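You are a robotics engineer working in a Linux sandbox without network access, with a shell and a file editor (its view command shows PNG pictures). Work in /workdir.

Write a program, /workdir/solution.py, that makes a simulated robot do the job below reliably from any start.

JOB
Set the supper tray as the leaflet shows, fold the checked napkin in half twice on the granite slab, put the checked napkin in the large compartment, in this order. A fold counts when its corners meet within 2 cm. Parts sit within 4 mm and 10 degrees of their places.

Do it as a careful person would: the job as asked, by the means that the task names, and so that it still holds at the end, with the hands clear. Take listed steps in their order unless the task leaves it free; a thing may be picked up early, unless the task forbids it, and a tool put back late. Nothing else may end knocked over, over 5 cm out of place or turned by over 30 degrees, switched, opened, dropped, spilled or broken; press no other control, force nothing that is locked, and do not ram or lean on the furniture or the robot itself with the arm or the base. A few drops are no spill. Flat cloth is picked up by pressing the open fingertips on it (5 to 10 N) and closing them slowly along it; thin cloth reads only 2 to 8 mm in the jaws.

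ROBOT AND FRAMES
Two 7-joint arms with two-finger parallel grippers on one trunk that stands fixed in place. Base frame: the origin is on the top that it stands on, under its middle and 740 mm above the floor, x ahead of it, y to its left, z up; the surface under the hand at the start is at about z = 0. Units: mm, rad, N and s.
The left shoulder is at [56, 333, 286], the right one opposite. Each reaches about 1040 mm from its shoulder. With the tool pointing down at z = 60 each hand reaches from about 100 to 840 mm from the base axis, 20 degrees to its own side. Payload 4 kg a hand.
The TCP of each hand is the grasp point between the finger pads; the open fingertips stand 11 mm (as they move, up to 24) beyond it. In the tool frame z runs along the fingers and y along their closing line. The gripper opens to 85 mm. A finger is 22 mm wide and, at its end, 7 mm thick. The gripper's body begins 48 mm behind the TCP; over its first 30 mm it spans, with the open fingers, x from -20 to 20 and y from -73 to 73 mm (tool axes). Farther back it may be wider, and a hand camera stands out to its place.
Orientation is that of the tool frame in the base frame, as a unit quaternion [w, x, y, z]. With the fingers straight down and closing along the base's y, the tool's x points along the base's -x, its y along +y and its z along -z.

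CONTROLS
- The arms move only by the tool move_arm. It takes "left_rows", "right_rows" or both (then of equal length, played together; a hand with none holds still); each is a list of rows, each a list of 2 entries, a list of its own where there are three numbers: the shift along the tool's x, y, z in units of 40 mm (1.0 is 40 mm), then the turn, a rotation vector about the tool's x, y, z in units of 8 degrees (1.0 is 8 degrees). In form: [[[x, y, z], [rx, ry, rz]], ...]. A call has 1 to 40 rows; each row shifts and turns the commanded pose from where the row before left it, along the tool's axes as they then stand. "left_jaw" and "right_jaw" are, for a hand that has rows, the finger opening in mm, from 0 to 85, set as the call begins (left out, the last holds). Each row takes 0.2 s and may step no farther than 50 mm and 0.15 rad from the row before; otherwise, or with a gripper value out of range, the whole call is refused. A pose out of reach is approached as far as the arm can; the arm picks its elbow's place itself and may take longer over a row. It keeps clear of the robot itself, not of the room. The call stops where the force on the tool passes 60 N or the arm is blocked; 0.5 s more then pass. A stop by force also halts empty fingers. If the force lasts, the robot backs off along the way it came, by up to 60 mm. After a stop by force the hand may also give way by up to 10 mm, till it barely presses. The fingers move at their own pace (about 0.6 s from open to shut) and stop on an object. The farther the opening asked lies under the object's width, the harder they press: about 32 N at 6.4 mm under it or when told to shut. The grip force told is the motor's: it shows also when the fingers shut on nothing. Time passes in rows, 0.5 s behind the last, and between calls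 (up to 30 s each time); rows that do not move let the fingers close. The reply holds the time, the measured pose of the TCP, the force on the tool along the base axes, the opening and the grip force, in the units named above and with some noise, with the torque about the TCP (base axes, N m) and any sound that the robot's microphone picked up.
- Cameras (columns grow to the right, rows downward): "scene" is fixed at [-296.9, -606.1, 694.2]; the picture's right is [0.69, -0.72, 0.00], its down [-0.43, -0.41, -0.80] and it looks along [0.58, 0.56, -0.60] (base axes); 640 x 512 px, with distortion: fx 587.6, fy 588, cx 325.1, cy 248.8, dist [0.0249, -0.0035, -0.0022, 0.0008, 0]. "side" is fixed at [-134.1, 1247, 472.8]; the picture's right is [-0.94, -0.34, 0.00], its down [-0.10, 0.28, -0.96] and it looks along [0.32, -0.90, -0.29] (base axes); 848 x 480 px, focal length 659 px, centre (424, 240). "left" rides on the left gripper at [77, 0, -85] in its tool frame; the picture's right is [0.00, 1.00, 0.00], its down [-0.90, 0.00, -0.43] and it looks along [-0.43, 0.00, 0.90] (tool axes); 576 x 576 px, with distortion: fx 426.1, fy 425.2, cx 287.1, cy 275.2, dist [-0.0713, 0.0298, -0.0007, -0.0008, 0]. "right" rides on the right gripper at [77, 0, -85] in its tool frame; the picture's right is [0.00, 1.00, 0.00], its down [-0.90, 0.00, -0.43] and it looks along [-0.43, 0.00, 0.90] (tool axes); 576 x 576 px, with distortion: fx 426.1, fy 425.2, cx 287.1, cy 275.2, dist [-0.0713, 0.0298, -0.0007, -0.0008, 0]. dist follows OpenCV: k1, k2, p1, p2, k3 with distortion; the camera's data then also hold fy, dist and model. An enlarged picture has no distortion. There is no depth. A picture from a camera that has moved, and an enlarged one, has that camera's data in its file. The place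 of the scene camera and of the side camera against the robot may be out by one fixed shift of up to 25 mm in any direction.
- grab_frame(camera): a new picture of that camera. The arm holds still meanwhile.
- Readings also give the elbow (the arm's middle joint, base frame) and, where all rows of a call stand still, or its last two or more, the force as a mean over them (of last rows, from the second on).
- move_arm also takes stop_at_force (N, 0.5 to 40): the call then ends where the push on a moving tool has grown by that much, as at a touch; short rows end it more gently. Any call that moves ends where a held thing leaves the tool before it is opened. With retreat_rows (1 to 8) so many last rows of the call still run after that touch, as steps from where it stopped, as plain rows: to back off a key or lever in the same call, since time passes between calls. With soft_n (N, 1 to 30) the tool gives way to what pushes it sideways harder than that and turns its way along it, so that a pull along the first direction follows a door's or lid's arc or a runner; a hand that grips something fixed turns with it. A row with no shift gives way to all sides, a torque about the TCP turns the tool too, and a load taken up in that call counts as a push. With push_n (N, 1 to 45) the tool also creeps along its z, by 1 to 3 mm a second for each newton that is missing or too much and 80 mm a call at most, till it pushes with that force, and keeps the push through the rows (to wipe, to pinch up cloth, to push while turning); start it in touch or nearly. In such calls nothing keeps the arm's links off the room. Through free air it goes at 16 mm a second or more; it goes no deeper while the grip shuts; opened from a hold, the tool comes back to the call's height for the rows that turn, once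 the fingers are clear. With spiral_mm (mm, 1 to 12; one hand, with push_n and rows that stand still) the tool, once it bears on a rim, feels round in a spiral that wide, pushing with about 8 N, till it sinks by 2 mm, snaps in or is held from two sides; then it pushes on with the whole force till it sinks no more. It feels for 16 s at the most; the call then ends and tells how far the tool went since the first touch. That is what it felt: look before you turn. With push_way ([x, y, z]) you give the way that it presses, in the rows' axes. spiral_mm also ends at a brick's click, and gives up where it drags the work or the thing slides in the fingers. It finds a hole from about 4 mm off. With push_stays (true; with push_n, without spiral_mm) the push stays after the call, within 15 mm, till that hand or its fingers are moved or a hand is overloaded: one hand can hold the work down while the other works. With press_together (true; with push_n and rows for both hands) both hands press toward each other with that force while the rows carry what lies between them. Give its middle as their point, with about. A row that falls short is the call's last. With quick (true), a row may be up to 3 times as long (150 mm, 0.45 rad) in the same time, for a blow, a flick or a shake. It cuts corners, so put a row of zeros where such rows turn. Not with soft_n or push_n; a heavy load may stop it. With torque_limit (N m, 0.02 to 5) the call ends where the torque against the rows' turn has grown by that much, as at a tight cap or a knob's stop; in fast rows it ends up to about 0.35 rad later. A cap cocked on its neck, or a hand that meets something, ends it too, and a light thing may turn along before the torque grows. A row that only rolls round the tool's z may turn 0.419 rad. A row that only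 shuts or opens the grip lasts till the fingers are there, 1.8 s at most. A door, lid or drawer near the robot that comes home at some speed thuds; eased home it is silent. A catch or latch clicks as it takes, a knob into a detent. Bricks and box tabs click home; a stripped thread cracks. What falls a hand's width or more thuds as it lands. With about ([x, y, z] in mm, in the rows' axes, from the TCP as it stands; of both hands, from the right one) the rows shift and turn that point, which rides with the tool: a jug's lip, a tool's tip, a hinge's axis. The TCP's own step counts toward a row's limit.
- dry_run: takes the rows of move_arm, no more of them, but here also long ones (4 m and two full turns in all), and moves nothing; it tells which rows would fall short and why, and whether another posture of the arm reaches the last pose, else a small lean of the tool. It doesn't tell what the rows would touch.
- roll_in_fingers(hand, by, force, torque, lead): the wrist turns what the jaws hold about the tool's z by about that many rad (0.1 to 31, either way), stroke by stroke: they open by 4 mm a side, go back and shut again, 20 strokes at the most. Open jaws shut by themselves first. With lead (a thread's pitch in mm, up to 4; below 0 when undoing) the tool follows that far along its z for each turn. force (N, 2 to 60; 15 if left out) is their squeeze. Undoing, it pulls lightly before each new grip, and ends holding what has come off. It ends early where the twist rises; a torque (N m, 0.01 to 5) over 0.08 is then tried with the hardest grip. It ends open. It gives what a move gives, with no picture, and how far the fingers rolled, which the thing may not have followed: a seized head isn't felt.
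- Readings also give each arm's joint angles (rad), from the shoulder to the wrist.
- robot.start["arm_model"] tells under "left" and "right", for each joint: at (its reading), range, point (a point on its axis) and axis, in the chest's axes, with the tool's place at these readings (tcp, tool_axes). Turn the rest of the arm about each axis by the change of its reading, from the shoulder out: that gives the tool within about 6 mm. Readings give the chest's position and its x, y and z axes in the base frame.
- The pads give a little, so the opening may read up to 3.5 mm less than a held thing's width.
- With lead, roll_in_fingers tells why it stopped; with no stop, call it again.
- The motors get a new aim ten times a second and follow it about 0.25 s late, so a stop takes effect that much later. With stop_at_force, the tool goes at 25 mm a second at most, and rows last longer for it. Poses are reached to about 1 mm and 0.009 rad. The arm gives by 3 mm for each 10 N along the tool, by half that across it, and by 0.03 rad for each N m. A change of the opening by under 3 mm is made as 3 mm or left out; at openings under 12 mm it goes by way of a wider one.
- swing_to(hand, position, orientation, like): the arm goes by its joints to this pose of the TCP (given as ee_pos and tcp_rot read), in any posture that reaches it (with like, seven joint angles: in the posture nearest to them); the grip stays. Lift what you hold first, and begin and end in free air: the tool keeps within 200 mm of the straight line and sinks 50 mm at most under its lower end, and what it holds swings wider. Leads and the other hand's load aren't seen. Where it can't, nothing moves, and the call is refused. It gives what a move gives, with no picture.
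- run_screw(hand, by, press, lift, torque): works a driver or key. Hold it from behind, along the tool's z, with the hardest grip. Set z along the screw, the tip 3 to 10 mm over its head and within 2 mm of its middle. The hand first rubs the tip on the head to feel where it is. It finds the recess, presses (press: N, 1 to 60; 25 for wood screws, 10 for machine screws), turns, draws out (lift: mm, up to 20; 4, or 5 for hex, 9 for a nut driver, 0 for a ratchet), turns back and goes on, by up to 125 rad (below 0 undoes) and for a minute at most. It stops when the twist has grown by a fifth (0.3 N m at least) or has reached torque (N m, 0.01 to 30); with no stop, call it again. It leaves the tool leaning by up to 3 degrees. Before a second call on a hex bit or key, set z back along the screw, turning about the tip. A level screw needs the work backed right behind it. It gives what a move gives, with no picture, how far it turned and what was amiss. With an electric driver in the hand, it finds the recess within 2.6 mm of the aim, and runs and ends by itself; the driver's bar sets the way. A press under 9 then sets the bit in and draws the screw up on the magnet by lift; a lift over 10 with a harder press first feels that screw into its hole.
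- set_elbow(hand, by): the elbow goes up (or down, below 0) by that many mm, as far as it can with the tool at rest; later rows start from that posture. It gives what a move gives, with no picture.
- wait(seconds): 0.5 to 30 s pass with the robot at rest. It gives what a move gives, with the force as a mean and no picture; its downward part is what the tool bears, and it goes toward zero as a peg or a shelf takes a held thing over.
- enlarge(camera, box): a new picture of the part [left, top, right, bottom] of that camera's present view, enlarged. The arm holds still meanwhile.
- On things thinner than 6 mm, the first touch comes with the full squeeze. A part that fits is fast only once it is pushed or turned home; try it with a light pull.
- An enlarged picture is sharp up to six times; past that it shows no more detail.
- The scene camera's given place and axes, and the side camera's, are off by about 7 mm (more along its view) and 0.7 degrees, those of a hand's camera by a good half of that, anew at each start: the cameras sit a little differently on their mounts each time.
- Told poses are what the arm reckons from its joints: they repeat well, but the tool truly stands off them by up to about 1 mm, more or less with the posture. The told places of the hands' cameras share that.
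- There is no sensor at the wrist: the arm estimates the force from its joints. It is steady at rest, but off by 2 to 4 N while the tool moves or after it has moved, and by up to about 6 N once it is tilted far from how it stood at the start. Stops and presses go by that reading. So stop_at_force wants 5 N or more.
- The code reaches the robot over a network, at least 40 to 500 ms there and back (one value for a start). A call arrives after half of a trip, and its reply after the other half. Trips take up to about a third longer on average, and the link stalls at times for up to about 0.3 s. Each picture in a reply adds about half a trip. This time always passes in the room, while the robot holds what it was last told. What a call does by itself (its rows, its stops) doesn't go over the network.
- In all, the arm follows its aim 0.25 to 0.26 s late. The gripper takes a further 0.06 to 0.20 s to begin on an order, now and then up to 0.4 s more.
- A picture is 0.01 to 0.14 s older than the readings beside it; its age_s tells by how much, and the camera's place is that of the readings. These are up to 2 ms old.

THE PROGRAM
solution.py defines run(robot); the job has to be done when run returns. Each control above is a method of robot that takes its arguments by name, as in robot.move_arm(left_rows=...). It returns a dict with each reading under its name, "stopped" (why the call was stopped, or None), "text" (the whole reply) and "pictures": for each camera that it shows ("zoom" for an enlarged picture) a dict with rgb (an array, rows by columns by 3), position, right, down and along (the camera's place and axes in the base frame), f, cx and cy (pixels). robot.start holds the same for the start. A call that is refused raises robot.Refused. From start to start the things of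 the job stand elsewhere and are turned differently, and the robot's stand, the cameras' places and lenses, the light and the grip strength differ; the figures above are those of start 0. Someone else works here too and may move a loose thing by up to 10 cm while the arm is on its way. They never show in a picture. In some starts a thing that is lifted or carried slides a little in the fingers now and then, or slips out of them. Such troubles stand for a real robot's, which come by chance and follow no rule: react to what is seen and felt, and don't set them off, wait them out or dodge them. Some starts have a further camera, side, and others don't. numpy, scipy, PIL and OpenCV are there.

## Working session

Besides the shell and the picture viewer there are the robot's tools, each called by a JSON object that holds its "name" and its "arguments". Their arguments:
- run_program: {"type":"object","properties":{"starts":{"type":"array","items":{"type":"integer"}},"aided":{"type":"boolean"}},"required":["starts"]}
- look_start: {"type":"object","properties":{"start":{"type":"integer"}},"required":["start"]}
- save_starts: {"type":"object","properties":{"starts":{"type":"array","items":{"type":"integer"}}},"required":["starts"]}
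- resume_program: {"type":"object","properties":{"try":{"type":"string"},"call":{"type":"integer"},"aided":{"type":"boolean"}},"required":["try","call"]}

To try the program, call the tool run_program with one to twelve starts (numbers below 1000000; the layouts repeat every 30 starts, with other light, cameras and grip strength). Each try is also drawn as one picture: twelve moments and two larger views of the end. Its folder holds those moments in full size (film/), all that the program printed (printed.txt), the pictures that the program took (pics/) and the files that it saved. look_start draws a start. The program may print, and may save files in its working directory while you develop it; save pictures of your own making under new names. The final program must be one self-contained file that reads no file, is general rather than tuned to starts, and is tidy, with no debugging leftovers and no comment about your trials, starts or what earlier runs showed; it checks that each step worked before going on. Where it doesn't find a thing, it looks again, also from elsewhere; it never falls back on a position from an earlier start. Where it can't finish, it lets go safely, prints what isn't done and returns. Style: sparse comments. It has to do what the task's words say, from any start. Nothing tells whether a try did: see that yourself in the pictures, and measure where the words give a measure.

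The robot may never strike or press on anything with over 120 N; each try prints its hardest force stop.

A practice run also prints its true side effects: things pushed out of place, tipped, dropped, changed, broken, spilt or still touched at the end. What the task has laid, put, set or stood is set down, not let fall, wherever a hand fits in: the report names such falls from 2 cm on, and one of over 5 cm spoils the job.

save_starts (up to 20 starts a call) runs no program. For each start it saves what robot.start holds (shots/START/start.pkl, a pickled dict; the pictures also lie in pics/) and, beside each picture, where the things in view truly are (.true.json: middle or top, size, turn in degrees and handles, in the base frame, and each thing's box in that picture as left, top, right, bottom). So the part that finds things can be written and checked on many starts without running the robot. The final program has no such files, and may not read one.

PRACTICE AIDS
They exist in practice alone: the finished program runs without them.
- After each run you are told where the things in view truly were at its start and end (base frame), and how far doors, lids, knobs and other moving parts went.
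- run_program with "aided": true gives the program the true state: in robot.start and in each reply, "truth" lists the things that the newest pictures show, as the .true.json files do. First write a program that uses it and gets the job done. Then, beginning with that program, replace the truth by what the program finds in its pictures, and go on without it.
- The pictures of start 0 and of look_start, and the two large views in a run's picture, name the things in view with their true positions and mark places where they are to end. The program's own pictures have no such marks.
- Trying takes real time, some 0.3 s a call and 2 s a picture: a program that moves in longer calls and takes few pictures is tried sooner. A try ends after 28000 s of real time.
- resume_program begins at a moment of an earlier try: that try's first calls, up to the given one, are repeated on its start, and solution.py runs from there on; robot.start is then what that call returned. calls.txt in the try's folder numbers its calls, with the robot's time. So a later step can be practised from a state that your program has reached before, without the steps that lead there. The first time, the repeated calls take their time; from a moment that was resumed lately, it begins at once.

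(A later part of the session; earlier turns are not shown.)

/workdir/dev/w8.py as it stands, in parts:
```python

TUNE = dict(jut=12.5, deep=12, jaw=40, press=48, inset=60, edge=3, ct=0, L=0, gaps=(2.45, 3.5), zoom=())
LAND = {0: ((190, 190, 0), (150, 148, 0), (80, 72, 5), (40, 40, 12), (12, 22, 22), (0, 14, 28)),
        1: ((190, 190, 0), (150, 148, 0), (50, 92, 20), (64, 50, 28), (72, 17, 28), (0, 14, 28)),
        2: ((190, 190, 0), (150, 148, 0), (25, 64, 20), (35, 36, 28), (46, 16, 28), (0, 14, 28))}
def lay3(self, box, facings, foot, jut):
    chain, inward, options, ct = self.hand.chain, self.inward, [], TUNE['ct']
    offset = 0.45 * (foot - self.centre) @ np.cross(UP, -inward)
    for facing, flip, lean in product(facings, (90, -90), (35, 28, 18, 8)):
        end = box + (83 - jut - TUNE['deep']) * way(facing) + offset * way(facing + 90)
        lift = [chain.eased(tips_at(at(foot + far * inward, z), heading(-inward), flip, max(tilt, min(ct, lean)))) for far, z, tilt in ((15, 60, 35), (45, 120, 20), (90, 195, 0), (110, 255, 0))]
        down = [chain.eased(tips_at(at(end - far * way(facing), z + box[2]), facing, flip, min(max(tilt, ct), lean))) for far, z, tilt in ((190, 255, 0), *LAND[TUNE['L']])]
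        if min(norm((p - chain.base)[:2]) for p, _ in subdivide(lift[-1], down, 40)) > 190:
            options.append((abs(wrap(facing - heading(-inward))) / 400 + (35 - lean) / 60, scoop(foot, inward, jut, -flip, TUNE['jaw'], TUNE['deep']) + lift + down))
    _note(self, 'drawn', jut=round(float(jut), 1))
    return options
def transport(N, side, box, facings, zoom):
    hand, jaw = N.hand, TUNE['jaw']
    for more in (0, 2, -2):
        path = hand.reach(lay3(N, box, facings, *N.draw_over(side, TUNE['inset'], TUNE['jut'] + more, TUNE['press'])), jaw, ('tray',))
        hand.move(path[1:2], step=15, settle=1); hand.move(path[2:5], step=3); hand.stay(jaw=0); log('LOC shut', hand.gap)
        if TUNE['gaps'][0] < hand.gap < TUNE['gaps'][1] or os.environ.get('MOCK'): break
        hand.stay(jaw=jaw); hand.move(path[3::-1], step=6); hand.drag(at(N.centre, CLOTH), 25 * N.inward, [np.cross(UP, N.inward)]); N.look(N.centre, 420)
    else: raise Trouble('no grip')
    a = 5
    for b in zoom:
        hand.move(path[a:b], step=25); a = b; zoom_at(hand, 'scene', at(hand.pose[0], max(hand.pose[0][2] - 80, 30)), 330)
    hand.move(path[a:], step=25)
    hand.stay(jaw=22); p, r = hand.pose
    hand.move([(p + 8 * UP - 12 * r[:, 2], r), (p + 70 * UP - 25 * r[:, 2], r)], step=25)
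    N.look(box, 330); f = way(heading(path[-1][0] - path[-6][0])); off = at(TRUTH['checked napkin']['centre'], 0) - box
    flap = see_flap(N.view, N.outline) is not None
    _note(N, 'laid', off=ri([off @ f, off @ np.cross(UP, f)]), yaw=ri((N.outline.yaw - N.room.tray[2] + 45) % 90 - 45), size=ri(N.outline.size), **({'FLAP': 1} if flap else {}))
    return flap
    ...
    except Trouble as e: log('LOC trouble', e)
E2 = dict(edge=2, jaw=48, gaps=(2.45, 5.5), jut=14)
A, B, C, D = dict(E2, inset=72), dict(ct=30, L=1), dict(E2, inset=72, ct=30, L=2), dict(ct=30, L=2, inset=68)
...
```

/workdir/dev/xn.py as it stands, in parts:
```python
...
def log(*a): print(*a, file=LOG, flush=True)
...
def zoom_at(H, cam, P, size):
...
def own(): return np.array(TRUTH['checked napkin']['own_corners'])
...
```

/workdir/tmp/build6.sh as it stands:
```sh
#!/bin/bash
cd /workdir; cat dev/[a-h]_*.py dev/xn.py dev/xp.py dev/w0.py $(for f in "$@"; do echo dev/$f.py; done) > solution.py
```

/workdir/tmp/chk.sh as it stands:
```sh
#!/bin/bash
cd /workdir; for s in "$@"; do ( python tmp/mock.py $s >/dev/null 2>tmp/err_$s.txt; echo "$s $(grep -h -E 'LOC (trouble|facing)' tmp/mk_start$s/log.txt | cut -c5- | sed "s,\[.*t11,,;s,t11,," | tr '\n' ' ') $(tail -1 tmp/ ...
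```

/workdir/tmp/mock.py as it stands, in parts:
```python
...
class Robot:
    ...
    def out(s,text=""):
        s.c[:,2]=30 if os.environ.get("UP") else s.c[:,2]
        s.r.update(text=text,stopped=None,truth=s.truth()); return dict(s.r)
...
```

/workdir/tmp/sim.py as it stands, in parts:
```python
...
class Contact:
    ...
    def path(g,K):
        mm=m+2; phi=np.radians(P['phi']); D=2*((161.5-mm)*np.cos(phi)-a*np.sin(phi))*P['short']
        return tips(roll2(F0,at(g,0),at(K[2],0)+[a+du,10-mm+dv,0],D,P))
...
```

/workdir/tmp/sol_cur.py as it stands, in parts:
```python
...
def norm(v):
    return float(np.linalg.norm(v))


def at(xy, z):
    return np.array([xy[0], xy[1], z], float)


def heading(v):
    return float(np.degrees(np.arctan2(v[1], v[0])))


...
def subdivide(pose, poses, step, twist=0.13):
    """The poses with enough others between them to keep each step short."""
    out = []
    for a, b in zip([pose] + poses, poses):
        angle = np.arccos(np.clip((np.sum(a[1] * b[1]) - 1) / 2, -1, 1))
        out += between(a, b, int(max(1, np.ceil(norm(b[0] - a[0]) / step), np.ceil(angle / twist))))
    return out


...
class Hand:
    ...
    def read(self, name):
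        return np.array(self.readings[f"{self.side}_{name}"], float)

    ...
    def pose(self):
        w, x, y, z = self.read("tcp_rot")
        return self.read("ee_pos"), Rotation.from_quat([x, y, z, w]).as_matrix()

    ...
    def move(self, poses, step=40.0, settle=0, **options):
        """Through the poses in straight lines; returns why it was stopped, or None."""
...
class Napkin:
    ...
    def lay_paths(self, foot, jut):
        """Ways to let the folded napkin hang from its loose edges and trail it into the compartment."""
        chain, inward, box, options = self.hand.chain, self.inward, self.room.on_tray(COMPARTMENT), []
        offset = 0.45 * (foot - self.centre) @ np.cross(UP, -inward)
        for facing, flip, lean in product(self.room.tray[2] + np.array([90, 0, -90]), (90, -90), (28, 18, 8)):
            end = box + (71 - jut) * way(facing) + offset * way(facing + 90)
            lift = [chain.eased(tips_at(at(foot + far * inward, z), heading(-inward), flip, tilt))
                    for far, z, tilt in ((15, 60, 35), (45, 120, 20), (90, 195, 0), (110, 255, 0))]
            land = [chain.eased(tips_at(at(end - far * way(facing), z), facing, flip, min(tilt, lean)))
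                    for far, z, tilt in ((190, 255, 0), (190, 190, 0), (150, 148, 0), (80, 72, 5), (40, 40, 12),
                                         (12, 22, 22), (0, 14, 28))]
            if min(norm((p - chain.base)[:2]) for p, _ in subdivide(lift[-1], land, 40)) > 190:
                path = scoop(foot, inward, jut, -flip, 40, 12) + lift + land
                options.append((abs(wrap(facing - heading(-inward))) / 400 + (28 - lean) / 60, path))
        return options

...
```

```bash
cd /workdir; python - <<'E'
s=open('dev/w8.py').read()
a=s.index("LAND = {"); b=s.index("def lay3")
s=s[:a]+'''LAND = {0: ((185, 190, 0), (140, 146, 0), (92, 108, 0), (54, 72, 3), (22, 40, 12), (6, 22, 22), (0, 14, 28)),
        1: ((185, 190, 0), (140, 146, 0), (100, 108, 0), (63, 72, 3), (30, 40, 12), (9, 22, 22), (0, 14, 28))}
LIFT = {0: ((36, 60, 20), (68, 95, 5), (113, 145, 0), (125, 190, 0), (125, 255, 0)),
        1: ((26, 60, 22), (52, 95, 8), (95, 145, 0), (115, 190, 0), (115, 255, 0))}
'''+s[b:]
s=s.replace("at(foot + far * inward, z), heading(-inward), flip, max(tilt, min(ct, lean)))) for far, z, tilt in ((15, 60, 35), (45, 120, 20), (90, 195, 0), (110, 255, 0))]","at(foot + (far + TUNE['deep']) * inward, z), heading(-inward), flip, max(tilt, min(ct, lean)))) for far, z, tilt in LIFT[TUNE['L']]]")
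s=s.replace("((190, 255, 0), *LAND","((185, 255, 0), *LAND").replace("(35, 28, 18, 8)","(28, 18, 8)").replace("(35 - lean)","(28 - lean)")
s=s.replace('''    a = 5
    for b in zoom:
        hand.move(path[a:b], step=25); a = b; zoom_at(hand, 'scene', at(hand.pose[0], max(hand.pose[0][2] - 80, 30)), 330)
    hand.move(path[a:], step=25)
''','''    out = []
    for a, b in ((5, 10), (10, 12), (12, 18)):
        hand.move(path[a:b], step=16); C = own()[N.order]; m = np.median(C, axis=0); out.append('/'.join(str(int(norm(c - m))) for c in C))
        if b == 12: zoom_at(hand, 'scene', at(hand.pose[0], max(hand.pose[0][2] - 70, 30)), 300)
    log('LOC trace', ' '.join(out))
''')
a=s.index("E2 = dict")
s=s[:a]+'''A, B, C, D = dict(inset=68, deep=14), dict(inset=68, deep=20, ct=8), dict(inset=58, deep=20), dict(inset=68, deep=20, L=1)
V = [[A] * 3, [B] * 3, [C] * 3, [D] * 3] * 3
'''
s=s.replace("gaps=(2.45, 3.5)","gaps=(2.45, 3.7)")
open('dev/w8.py','w').write(s)
E
bash tmp/build6.sh w1 w8; python -c "
L=[0,2,13,7,23,11,8,20,1,25,4,5]
print([15840+30*i+l for i,l in enumerate(L)], (15840-13680)//30%12)"; bash tmp/chk.sh 15840 15872 15937 16081 16144 16175
```

```text
[15840, 15872, 15913, 15937, 15983, 16001, 16028, 16070, 16081, 16135, 16144, 16175] 0
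15872 facing -91 facing -91 facing -91  
15840 facing -91 facing -91 facing -91  
15937 facing -91 facing -91 facing -90  
16081 facing 179 facing 179 facing -91  
16144 facing 179 facing 179 facing -90  
16175 facing 179 facing 179 facing -90  
```

{"name": "run_program", "arguments": {"starts": [15840,15872,15913,15937,15983,16001,16028,16070,16081,16135,16144,16175], "aided": true}}

```text
start 15840: the program ran to its end; ended at 282 s after 130 calls; force stops 0; side effects: none; picture: runs/064_start15840/film.png
truly, at the start (base frame, mm): soup cup middle [277.0, 378.0, 34.0], turned -109.0 degrees; soup cup cover middle [344.0, 318.0, 17.0], turned -93.0 degrees; salt pot middle [447.0, 454.0, 27.0], turned 125.0 degrees; pepper pot middle [530.0, 531.0, 27.0], turned -140.0 degrees; relish dish middle [460.0, 334.0, 16.0], turned -91.0 degrees; beech soup spoon middle [193.0, 418.0, 7.0], turned -59.0 degrees; checked napkin middle [371.0, -241.0, 8.0], its own corners [[209.0, -69.0, 9.0], [202.0, -392.0, 9.0], [525.0, -406.0, 9.0], [532.0, -82.0, 9.0]], 100% lying open; granite slab top [371.0, -240.0, 8.0], turned -91.0 degrees; large compartment top [301.0, 161.0, 6.0], turned -91.0 degrees; supper tray middle [357.0, 130.0, 9.0], turned -91.0 degrees; leaflet middle [646.0, 176.0, 133.0], turned -91.0 degrees
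truly, at the end (base frame, mm): soup cup middle [277.0, 378.0, 34.0], turned -109.0 degrees; soup cup cover middle [344.0, 318.0, 17.0], turned -93.0 degrees; salt pot middle [447.0, 454.0, 27.0], turned 125.0 degrees; pepper pot middle [530.0, 531.0, 27.0], turned -140.0 degrees; relish dish middle [460.0, 334.0, 16.0], turned -91.0 degrees; beech soup spoon middle [193.0, 418.0, 7.0], turned -59.0 degrees; checked napkin middle [386.0, -325.0, 13.0], its own corners [[455.0, -409.0, 15.0], [454.0, -409.0, 9.0], [466.0, -397.0, 9.0], [465.0, -387.0, 9.0]], 27% lying open; granite slab top [371.0, -240.0, 8.0], turned -91.0 degrees; large compartment top [301.0, 161.0, 6.0], turned -91.0 degrees

start 15872: the program ran to its end; ended at 352 s after 143 calls; force stops 0; side effects: none; picture: runs/064_start15872/film.png
truly, at the start (base frame, mm): soup cup middle [270.0, 428.0, 34.0], turned -118.0 degrees; soup cup cover middle [388.0, 401.0, 17.0], turned -88.0 degrees; salt pot middle [488.0, 572.0, 27.0], turned 119.0 degrees; pepper pot middle [584.0, 579.0, 27.0], turned -162.0 degrees; relish dish middle [500.0, 486.0, 16.0], turned -52.0 degrees; beech soup spoon middle [170.0, 454.0, 7.0], turned -52.0 degrees; checked napkin middle [371.0, -170.0, 8.0], its own corners [[209.0, 2.0, 9.0], [202.0, -322.0, 9.0], [525.0, -335.0, 9.0], [532.0, -12.0, 9.0]], 100% lying open; granite slab top [371.0, -169.0, 8.0], turned -91.0 degrees; large compartment top [301.0, 232.0, 6.0], turned -91.0 degrees; leaflet middle [646.0, 247.0, 133.0], turned -91.0 degrees; supper tray middle [357.0, 201.0, 9.0], turned -91.0 degrees; empanada middle [422.0, 695.0, 23.0], turned -88.0 degrees; empanada middle [340.0, 696.0, 23.0], turned -97.0 degrees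; walnut board middle [340.0, 696.0, 6.0], turned -91.0 degrees; empanada middle [258.0, 698.0, 23.0], turned -86.0 degrees
truly, at the end (base frame, mm): soup cup middle [270.0, 428.0, 34.0], turned -118.0 degrees; soup cup cover middle [388.0, 401.0, 17.0], turned -88.0 degrees; salt pot middle [488.0, 572.0, 27.0], turned 119.0 degrees; pepper pot middle [584.0, 579.0, 27.0], turned -162.0 degrees; relish dish middle [500.0, 486.0, 16.0], turned -52.0 degrees; beech soup spoon middle [170.0, 454.0, 7.0], turned -52.0 degrees; checked napkin middle [295.0, 233.0, 10.0], its own corners [[372.0, 146.0, 11.0], [370.0, 148.0, 7.0], [371.0, 163.0, 8.0], [367.0, 167.0, 7.0]], 27% lying open; large compartment top [301.0, 232.0, 6.0], turned -91.0 degrees; supper tray middle [357.0, 201.0, 9.0], turned -91.0 degrees; leaflet middle [646.0, 247.0, 133.0], turned -91.0 degrees; empanada middle [258.0, 698.0, 23.0], turned -86.0 degrees

start 15913: the program ran to its end; ended at 240 s after 106 calls; force stops 0; side effects: none; picture: runs/064_start15913/film.png
truly, at the start (base frame, mm): soup cup middle [270.0, 349.0, 34.0], turned -82.0 degrees; soup cup cover middle [416.0, 380.0, 17.0], turned -92.0 degrees; salt pot middle [472.0, 497.0, 27.0], turned 49.0 degrees; pepper pot middle [510.0, 434.0, 27.0], turned -59.0 degrees; relish dish middle [536.0, 542.0, 16.0], turned -54.0 degrees; beech soup spoon middle [328.0, 483.0, 7.0], turned -88.0 degrees; checked napkin middle [407.0, -205.0, 8.0], its own corners [[244.0, -33.0, 9.0], [237.0, -357.0, 9.0], [560.0, -370.0, 9.0], [567.0, -47.0, 9.0]], 100% lying open; granite slab top [406.0, -205.0, 8.0], turned -91.0 degrees; large compartment top [336.0, 197.0, 6.0], turned -91.0 degrees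; supper tray middle [392.0, 166.0, 9.0], turned -91.0 degrees; empanada middle [457.0, 660.0, 23.0], turned -88.0 degrees; empanada middle [375.0, 661.0, 23.0], turned -97.0 degrees; walnut board middle [375.0, 661.0, 6.0], turned -91.0 degrees; empanada middle [293.0, 662.0, 23.0], turned -86.0 degrees; leaflet middle [682.0, 233.0, 133.0], turned -91.0 degrees
truly, at the end (base frame, mm): soup cup middle [270.0, 349.0, 34.0], turned -82.0 degrees; soup cup cover middle [416.0, 380.0, 17.0], turned -92.0 degrees; salt pot middle [472.0, 497.0, 27.0], turned 49.0 degrees; pepper pot middle [510.0, 434.0, 27.0], turned -59.0 degrees; relish dish middle [536.0, 542.0, 16.0], turned -54.0 degrees; beech soup spoon middle [328.0, 483.0, 7.0], turned -88.0 degrees; checked napkin middle [402.0, -279.0, 14.0], its own corners [[480.0, -358.0, 9.0], [472.0, -361.0, 10.0], [470.0, -362.0, 9.0], [462.0, -359.0, 9.0]], 26% lying open; granite slab top [406.0, -205.0, 8.0], turned -91.0 degrees; large compartment top [336.0, 197.0, 6.0], turned -91.0 degrees

start 15937: the program ran to its end; ended at 285 s after 126 calls; force stops 0; side effects: none; picture: runs/064_start15937/film.png
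truly, at the start (base frame, mm): soup cup middle [195.0, 393.0, 34.0], turned -91.0 degrees; soup cup cover middle [359.0, 448.0, 17.0], turned -61.0 degrees; salt pot middle [471.0, 526.0, 27.0], turned -104.0 degrees; pepper pot middle [545.0, 609.0, 27.0], turned -119.0 degrees; relish dish middle [511.0, 457.0, 16.0], turned -95.0 degrees; beech soup spoon middle [264.0, 553.0, 7.0], turned -97.0 degrees; checked napkin middle [407.0, -135.0, 8.0], its own corners [[244.0, 37.0, 9.0], [237.0, -286.0, 9.0], [560.0, -300.0, 9.0], [567.0, 24.0, 9.0]], 100% lying open; granite slab top [406.0, -134.0, 8.0], turned -91.0 degrees; large compartment top [336.0, 267.0, 6.0], turned -91.0 degrees; supper tray middle [392.0, 236.0, 9.0], turned -91.0 degrees; leaflet middle [682.0, 282.0, 133.0], turned -91.0 degrees; empanada middle [457.0, 730.0, 23.0], turned -88.0 degrees; empanada middle [375.0, 732.0, 23.0], turned -97.0 degrees; walnut board middle [375.0, 732.0, 6.0], turned -91.0 degrees; empanada middle [293.0, 733.0, 23.0], turned -86.0 degrees
truly, at the end (base frame, mm): soup cup middle [195.0, 393.0, 34.0], turned -91.0 degrees; soup cup cover middle [359.0, 448.0, 17.0], turned -61.0 degrees; salt pot middle [471.0, 526.0, 27.0], turned -104.0 degrees; pepper pot middle [545.0, 609.0, 27.0], turned -119.0 degrees; relish dish middle [511.0, 457.0, 16.0], turned -95.0 degrees; beech soup spoon middle [264.0, 553.0, 7.0], turned -97.0 degrees; checked napkin middle [334.0, 273.0, 9.0], its own corners [[413.0, 193.0, 8.0], [405.0, 193.0, 9.0], [404.0, 191.0, 8.0], [401.0, 195.0, 7.0]], 27% lying open; large compartment top [336.0, 267.0, 6.0], turned -91.0 degrees; supper tray middle [392.0, 236.0, 9.0], turned -91.0 degrees; leaflet middle [682.0, 282.0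, 133.0], turned -91.0 degrees

start 15983: the program ran to its end; ended at 272 s after 122 calls; force stops 0; side effects: none; picture: runs/064_start15983/film.png
truly, at the start (base frame, mm): soup cup middle [100.0, 68.0, 34.0], turned -82.0 degrees; soup cup cover middle [263.0, 34.0, 17.0], turned -61.0 degrees; salt pot middle [514.0, 137.0, 27.0], turned 87.0 degrees; pepper pot middle [450.0, 173.0, 27.0], turned 61.0 degrees; relish dish middle [419.0, 83.0, 16.0], turned -73.0 degrees; beech soup spoon middle [273.0, 144.0, 7.0], turned -67.0 degrees; checked napkin middle [371.0, -524.0, 8.0], its own corners [[209.0, -352.0, 9.0], [202.0, -675.0, 9.0], [525.0, -689.0, 9.0], [532.0, -365.0, 9.0]], 100% lying open; granite slab top [371.0, -523.0, 8.0], turned -91.0 degrees; large compartment top [301.0, -122.0, 6.0], turned -91.0 degrees; leaflet middle [646.0, -107.0, 133.0], turned -91.0 degrees; supper tray middle [357.0, -152.0, 9.0], turned -91.0 degrees
truly, at the end (base frame, mm): soup cup middle [100.0, 68.0, 34.0], turned -82.0 degrees; soup cup cover middle [263.0, 34.0, 17.0], turned -61.0 degrees; salt pot middle [514.0, 137.0, 27.0], turned 87.0 degrees; pepper pot middle [450.0, 173.0, 27.0], turned 61.0 degrees; relish dish middle [419.0, 83.0, 16.0], turned -73.0 degrees; beech soup spoon middle [273.0, 144.0, 7.0], turned -67.0 degrees; checked napkin middle [299.0, -122.0, 9.0], its own corners [[375.0, -205.0, 8.0], [366.0, -204.0, 8.0], [369.0, -204.0, 7.0], [375.0, -196.0, 7.0]], 27% lying open; granite slab top [371.0, -523.0, 8.0], turned -91.0 degrees; large compartment top [301.0, -122.0, 6.0], turned -91.0 degrees; supper tray middle [357.0, -152.0, 9.0], turned -91.0 degrees; leaflet middle [646.0, -107.0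, 133.0], turned -91.0 degrees
truly, parts that move: white pizza box left back ear turns from 90 (shut) to 0 (open) degrees: 0 at the start, 0 to 0 on the way, 0 at the end; white pizza box left side turns from 90 (shut) to 0 (open) degrees: 0 at the start, 0 to 0 on the way, 0 at the end; white pizza box back wall turns from 90 (shut) to 0 (open) degrees: -0 at the start, -0 to -0 on the way, -0 at the end; white pizza box left lid wing turns from 90 (shut) to 0 (open) degrees: 0 at the start, 0 to 0 on the way, 0 at the end; white pizza box lid turns from 90 (shut) to 0 (open) degrees: 0 at the start, 0 to 0 on the way, 0 at the end; white pizza box left front ear turns from 90 (shut) to 0 (open) degrees: -0 at the start, -0 to -0 on the way, -0 at the end

start 16001: the program ran to its end; ended at 174 s after 78 calls; force stops 0; side effects: none; picture: runs/064_start16001/film.png
truly, at the start (base frame, mm): soup cup middle [253.0, 339.0, 34.0], turned -119.0 degrees; soup cup cover middle [339.0, 319.0, 17.0], turned -109.0 degrees; salt pot middle [505.0, 434.0, 27.0], turned -8.0 degrees; pepper pot middle [489.0, 507.0, 27.0], turned -145.0 degrees; relish dish middle [418.0, 375.0, 16.0], turned -66.0 degrees; beech soup spoon middle [153.0, 444.0, 7.0], turned -118.0 degrees; checked napkin middle [371.0, -241.0, 8.0], its own corners [[209.0, -69.0, 9.0], [202.0, -392.0, 9.0], [525.0, -406.0, 9.0], [532.0, -82.0, 9.0]], 100% lying open; granite slab top [371.0, -240.0, 8.0], turned -91.0 degrees; large compartment top [301.0, 161.0, 6.0], turned -91.0 degrees; leaflet middle [646.0, 176.0, 133.0], turned -91.0 degrees; supper tray middle [357.0, 130.0, 9.0], turned -91.0 degrees; empanada middle [422.0, 624.0, 23.0], turned -88.0 degrees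; empanada middle [340.0, 626.0, 23.0], turned -97.0 degrees; walnut board middle [340.0, 626.0, 6.0], turned -91.0 degrees; empanada middle [258.0, 627.0, 23.0], turned -86.0 degrees
truly, at the end (base frame, mm): soup cup middle [253.0, 339.0, 34.0], turned -119.0 degrees; soup cup cover middle [339.0, 319.0, 17.0], turned -109.0 degrees; salt pot middle [505.0, 434.0, 27.0], turned -8.0 degrees; pepper pot middle [489.0, 507.0, 27.0], turned -145.0 degrees; relish dish middle [418.0, 375.0, 16.0], turned -66.0 degrees; beech soup spoon middle [153.0, 444.0, 7.0], turned -118.0 degrees; checked napkin middle [396.0, -320.0, 12.0], its own corners [[476.0, -398.0, 10.0], [470.0, -394.0, 10.0], [473.0, -401.0, 9.0], [418.0, -354.0, 9.0]], 27% lying open; granite slab top [371.0, -240.0, 8.0], turned -91.0 degrees; large compartment top [301.0, 161.0, 6.0], turned -91.0 degrees

start 16028: the program ran to its end; ended at 191 s after 82 calls; force stops 0; side effects: none; picture: runs/064_start16028/film.png
truly, at the start (base frame, mm): soup cup middle [174.0, 412.0, 34.0], turned -91.0 degrees; soup cup cover middle [348.0, 394.0, 17.0], turned -99.0 degrees; salt pot middle [452.0, 499.0, 27.0], turned -144.0 degrees; pepper pot middle [536.0, 554.0, 27.0], turned -92.0 degrees; relish dish middle [460.0, 404.0, 16.0], turned -91.0 degrees; beech soup spoon middle [333.0, 525.0, 7.0], turned -67.0 degrees; checked napkin middle [371.0, -170.0, 8.0], its own corners [[209.0, 2.0, 9.0], [202.0, -322.0, 9.0], [525.0, -335.0, 9.0], [532.0, -12.0, 9.0]], 100% lying open; granite slab top [371.0, -169.0, 8.0], turned -91.0 degrees; large compartment top [301.0, 232.0, 6.0], turned -91.0 degrees; empanada middle [422.0, 695.0, 23.0], turned -88.0 degrees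; empanada middle [340.0, 696.0, 23.0], turned -97.0 degrees; walnut board middle [340.0, 696.0, 6.0], turned -91.0 degrees; empanada middle [258.0, 698.0, 23.0], turned -86.0 degrees; supper tray middle [357.0, 201.0, 9.0], turned -91.0 degrees; leaflet middle [646.0, 247.0, 133.0], turned -91.0 degrees
truly, at the end (base frame, mm): soup cup middle [174.0, 412.0, 34.0], turned -91.0 degrees; soup cup cover middle [348.0, 394.0, 17.0], turned -99.0 degrees; salt pot middle [452.0, 499.0, 27.0], turned -144.0 degrees; pepper pot middle [536.0, 554.0, 27.0], turned -92.0 degrees; relish dish middle [460.0, 404.0, 16.0], turned -91.0 degrees; beech soup spoon middle [333.0, 525.0, 7.0], turned -67.0 degrees; checked napkin middle [406.0, -247.0, 12.0], its own corners [[489.0, -324.0, 9.0], [480.0, -325.0, 10.0], [482.0, -326.0, 9.0], [395.0, -250.0, 9.0]], 28% lying open; granite slab top [371.0, -169.0, 8.0], turned -91.0 degrees; large compartment top [301.0, 232.0, 6.0], turned -91.0 degrees; empanada middle [258.0, 698.0, 23.0], turned -86.0 degrees

start 16070: the program ran to its end; ended at 280 s after 121 calls; force stops 0; side effects: none; picture: runs/064_start16070/film.png
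truly, at the start (base frame, mm): soup cup middle [174.0, 371.0, 34.0], turned -120.0 degrees; soup cup cover middle [350.0, 382.0, 17.0], turned -114.0 degrees; salt pot middle [532.0, 478.0, 27.0], turned -162.0 degrees; pepper pot middle [555.0, 573.0, 27.0], turned -180.0 degrees; relish dish middle [481.0, 415.0, 16.0], turned -60.0 degrees; beech soup spoon middle [251.0, 483.0, 7.0], turned -98.0 degrees; checked napkin middle [407.0, -205.0, 8.0], its own corners [[244.0, -33.0, 9.0], [237.0, -357.0, 9.0], [560.0, -370.0, 9.0], [567.0, -47.0, 9.0]], 100% lying open; granite slab top [406.0, -205.0, 8.0], turned -91.0 degrees; large compartment top [336.0, 197.0, 6.0], turned -91.0 degrees; supper tray middle [392.0, 166.0, 9.0], turned -91.0 degrees; empanada middle [457.0, 660.0, 23.0], turned -88.0 degrees; empanada middle [375.0, 661.0, 23.0], turned -97.0 degrees; walnut board middle [375.0, 661.0, 6.0], turned -91.0 degrees; leaflet middle [682.0, 211.0, 133.0], turned -91.0 degrees; empanada middle [293.0, 662.0, 23.0], turned -86.0 degrees; white pizza box inner wall middle [387.0, 799.0, 2.0], turned to 0.0 degrees (shut 90.0, open 0.0)
truly, at the end (base frame, mm): soup cup middle [174.0, 371.0, 34.0], turned -120.0 degrees; soup cup cover middle [350.0, 382.0, 17.0], turned -114.0 degrees; salt pot middle [532.0, 478.0, 27.0], turned -162.0 degrees; pepper pot middle [555.0, 573.0, 27.0], turned -180.0 degrees; relish dish middle [481.0, 415.0, 16.0], turned -60.0 degrees; beech soup spoon middle [251.0, 483.0, 7.0], turned -98.0 degrees; checked napkin middle [334.0, 205.0, 9.0], its own corners [[411.0, 123.0, 9.0], [407.0, 124.0, 8.0], [409.0, 126.0, 8.0], [407.0, 131.0, 7.0]], 27% lying open; granite slab top [406.0, -205.0, 8.0], turned -91.0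 degrees; large compartment top [336.0, 197.0, 6.0], turned -91.0 degrees; supper tray middle [392.0, 166.0, 9.0], turned -91.0 degrees; leaflet middle [682.0, 211.0, 133.0], turned -91.0 degrees
truly, parts that move: white pizza box inner wall turns from 90 (shut) to 0 (open) degrees: 0 at the start, 0 to 0 on the way, 0 at the end

start 16081: the program ran to its end; ended at 276 s after 124 calls; force stops 0; side effects: none; picture: runs/064_start16081/film.png
truly, at the start (base frame, mm): soup cup middle [119.0, -215.0, 34.0], turned -61.0 degrees; soup cup cover middle [304.0, -238.0, 17.0], turned -103.0 degrees; salt pot middle [503.0, -54.0, 27.0], turned 155.0 degrees; pepper pot middle [505.0, -152.0, 27.0], turned -71.0 degrees; relish dish middle [434.0, -202.0, 16.0], turned -82.0 degrees; beech soup spoon middle [233.0, -122.0, 7.0], turned -121.0 degrees; checked napkin middle [371.0, -806.0, 8.0], its own corners [[209.0, -634.0, 9.0], [202.0, -958.0, 9.0], [525.0, -972.0, 9.0], [532.0, -648.0, 9.0]], 100% lying open; granite slab top [371.0, -806.0, 8.0], turned -91.0 degrees; large compartment top [301.0, -404.0, 6.0], turned -91.0 degrees; empanada middle [340.0, 60.0, 23.0], turned -97.0 degrees; empanada middle [422.0, 59.0, 23.0], turned -88.0 degrees; supper tray middle [357.0, -435.0, 9.0], turned -91.0 degrees; walnut board middle [340.0, 60.0, 6.0], turned -91.0 degrees; leaflet middle [646.0, -390.0, 133.0], turned -91.0 degrees; empanada middle [258.0, 61.0, 23.0], turned -86.0 degrees; white pizza box inner wall middle [352.0, 198.0, 2.0], turned to 0.0 degrees (shut 90.0, open 0.0)
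truly, at the end (base frame, mm): soup cup middle [119.0, -215.0, 34.0], turned -61.0 degrees; soup cup cover middle [304.0, -238.0, 17.0], turned -103.0 degrees; salt pot middle [503.0, -54.0, 27.0], turned 155.0 degrees; pepper pot middle [505.0, -152.0, 27.0], turned -71.0 degrees; relish dish middle [434.0, -202.0, 16.0], turned -82.0 degrees; beech soup spoon middle [233.0, -122.0, 7.0], turned -121.0 degrees; checked napkin middle [307.0, -407.0, 10.0], its own corners [[233.0, -491.0, 8.0], [238.0, -482.0, 9.0], [231.0, -481.0, 9.0], [234.0, -483.0, 7.0]], 28% lying open; granite slab top [371.0, -806.0, 8.0], turned -91.0 degrees; large compartment top [301.0, -404.0, 6.0], turned -91.0 degrees; supper tray middle [357.0, -435.0, 9.0], turned -91.0 degrees; leaflet middle [646.0, -390.0, 133.0], turned -91.0 degrees
truly, parts that move: white pizza box inner wall turns from 90 (shut) to 0 (open) degrees: 0 at the start, 0 to 0 on the way, 0 at the end

start 16135: the program ran to its end; ended at 307 s after 128 calls; force stops 0; side effects: none; picture: runs/064_start16135/film.png
truly, at the start (base frame, mm): soup cup middle [203.0, 337.0, 34.0], turned -84.0 degrees; soup cup cover middle [368.0, 368.0, 17.0], turned -76.0 degrees; salt pot middle [494.0, 485.0, 27.0], turned -139.0 degrees; pepper pot middle [557.0, 548.0, 27.0], turned -3.0 degrees; relish dish middle [516.0, 406.0, 16.0], turned -112.0 degrees; beech soup spoon middle [300.0, 466.0, 7.0], turned -80.0 degrees; checked napkin middle [407.0, -205.0, 8.0], its own corners [[244.0, -33.0, 9.0], [237.0, -357.0, 9.0], [560.0, -370.0, 9.0], [567.0, -47.0, 9.0]], 100% lying open; granite slab top [406.0, -205.0, 8.0], turned -91.0 degrees; large compartment top [336.0, 197.0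, 6.0], turned -91.0 degrees; empanada middle [457.0, 660.0, 23.0], turned -88.0 degrees; supper tray middle [392.0, 166.0, 9.0], turned -91.0 degrees; empanada middle [375.0, 661.0, 23.0], turned -97.0 degrees; walnut board middle [375.0, 661.0, 6.0], turned -91.0 degrees; empanada middle [293.0, 662.0, 23.0], turned -86.0 degrees; leaflet middle [682.0, 211.0, 133.0], turned -91.0 degrees
truly, at the end (base frame, mm): soup cup middle [203.0, 337.0, 34.0], turned -84.0 degrees; soup cup cover middle [368.0, 368.0, 17.0], turned -76.0 degrees; salt pot middle [494.0, 485.0, 27.0], turned -139.0 degrees; pepper pot middle [557.0, 548.0, 27.0], turned -3.0 degrees; relish dish middle [516.0, 406.0, 16.0], turned -112.0 degrees; beech soup spoon middle [300.0, 466.0, 7.0], turned -80.0 degrees; checked napkin middle [334.0, 202.0, 9.0], its own corners [[417.0, 124.0, 8.0], [408.0, 123.0, 8.0], [405.0, 122.0, 8.0], [405.0, 126.0, 7.0]], 28% lying open; granite slab top [406.0, -205.0, 8.0], turned -91.0 degrees; large compartment top [336.0, 197.0, 6.0], turned -91.0 degrees; supper tray middle [392.0, 166.0, 9.0], turned -91.0 degrees; leaflet middle [682.0, 211.0, 133.0], turned -91.0 degrees

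start 16144: the program ran to its end; ended at 184 s after 77 calls; force stops 0; side effects: none; picture: runs/064_start16144/film.png
truly, at the start (base frame, mm): soup cup middle [143.0, 6.0, 34.0], turned -72.0 degrees; soup cup cover middle [373.0, -22.0, 17.0], turned -105.0 degrees; salt pot middle [442.0, 121.0, 27.0], turned -176.0 degrees; pepper pot middle [480.0, 65.0, 27.0], turned 71.0 degrees; relish dish middle [505.0, 169.0, 16.0], turned 58.0 degrees; beech soup spoon middle [283.0, 100.0, 7.0], turned -77.0 degrees; checked napkin middle [371.0, -594.0, 8.0], its own corners [[209.0, -422.0, 9.0], [202.0, -746.0, 9.0], [525.0, -759.0, 9.0], [532.0, -436.0, 9.0]], 100% lying open; granite slab top [371.0, -593.0, 8.0], turned -91.0 degrees; large compartment top [301.0, -192.0, 6.0], turned -91.0 degrees; leaflet middle [646.0, -178.0, 133.0], turned -91.0 degrees; supper tray middle [357.0, -223.0, 9.0], turned -91.0 degrees; empanada middle [422.0, 271.0, 23.0], turned -88.0 degrees
truly, at the end (base frame, mm): soup cup middle [143.0, 6.0, 34.0], turned -72.0 degrees; soup cup cover middle [373.0, -22.0, 17.0], turned -105.0 degrees; salt pot middle [442.0, 121.0, 27.0], turned -176.0 degrees; pepper pot middle [480.0, 65.0, 27.0], turned 71.0 degrees; relish dish middle [505.0, 169.0, 16.0], turned 58.0 degrees; beech soup spoon middle [283.0, 100.0, 7.0], turned -77.0 degrees; checked napkin middle [296.0, -658.0, 16.0], its own corners [[210.0, -589.0, 10.0], [214.0, -605.0, 12.0], [215.0, -600.0, 13.0], [211.0, -596.0, 9.0]], 24% lying open; granite slab top [371.0, -593.0, 8.0], turned -91.0 degrees; large compartment top [301.0, -192.0, 6.0], turned -91.0 degrees
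truly, parts that move: white pizza box left back ear turns from 90 (shut) to 0 (open) degrees: 0 at the start, 0 to 0 on the way, 0 at the end; white pizza box left lid wing turns from 90 (shut) to 0 (open) degrees: 0 at the start, 0 to 0 on the way, 0 at the end; white pizza box back wall turns from 90 (shut) to 0 (open) degrees: -0 at the start, -0 to -0 on the way, -0 at the end; white pizza box lid turns from 90 (shut) to 0 (open) degrees: 0 at the start, 0 to 0 on the way, 0 at the end; white pizza box left side turns from 90 (shut) to 0 (open) degrees: 0 at the start, 0 to 0 on the way, 0 at the end

start 16175: the program ran to its end; ended at 286 s after 122 calls; force stops 0; side effects: none; picture: runs/064_start16175/film.png
truly, at the start (base frame, mm): soup cup middle [110.0, -59.0, 34.0], turned 23.0 degrees; soup cup cover middle [252.0, 16.0, 17.0], turned -70.0 degrees; salt pot middle [445.0, 111.0, 27.0], turned 111.0 degrees; pepper pot middle [484.0, 57.0, 27.0], turned -123.0 degrees; relish dish middle [511.0, 169.0, 16.0], turned 139.0 degrees; beech soup spoon middle [249.0, 84.0, 7.0], turned -122.0 degrees; checked napkin middle [371.0, -594.0, 8.0], its own corners [[209.0, -422.0, 9.0], [202.0, -746.0, 9.0], [525.0, -759.0, 9.0], [532.0, -436.0, 9.0]], 100% lying open; granite slab top [371.0, -593.0, 8.0], turned -91.0 degrees; large compartment top [301.0, -192.0, 6.0], turned -91.0 degrees; supper tray middle [357.0, -223.0, 9.0], turned -91.0 degrees; leaflet middle [646.0, -178.0, 133.0], turned -91.0 degrees; empanada middle [422.0, 271.0, 23.0], turned -88.0 degrees; empanada middle [340.0, 272.0, 23.0], turned -97.0 degrees; walnut board middle [340.0, 272.0, 6.0], turned -91.0 degrees; empanada middle [258.0, 273.0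, 23.0], turned -86.0 degrees
truly, at the end (base frame, mm): soup cup middle [110.0, -59.0, 34.0], turned 23.0 degrees; soup cup cover middle [252.0, 16.0, 17.0], turned -70.0 degrees; salt pot middle [445.0, 111.0, 27.0], turned 111.0 degrees; pepper pot middle [484.0, 57.0, 27.0], turned -123.0 degrees; relish dish middle [511.0, 169.0, 16.0], turned 139.0 degrees; beech soup spoon middle [249.0, 84.0, 7.0], turned -122.0 degrees; checked napkin middle [277.0, -647.0, 13.0], its own corners [[203.0, -562.0, 9.0], [202.0, -573.0, 11.0], [209.0, -570.0, 11.0], [203.0, -579.0, 9.0]], 27% lying open; granite slab top [371.0, -593.0, 8.0], turned -91.0 degrees; large compartment top [301.0, -192.0, 6.0], turned -91.0 degrees
truly, parts that move: white pizza box left back ear turns from 90 (shut) to 0 (open) degrees: 0 at the start, 0 to 0 on the way, 0 at the end
```

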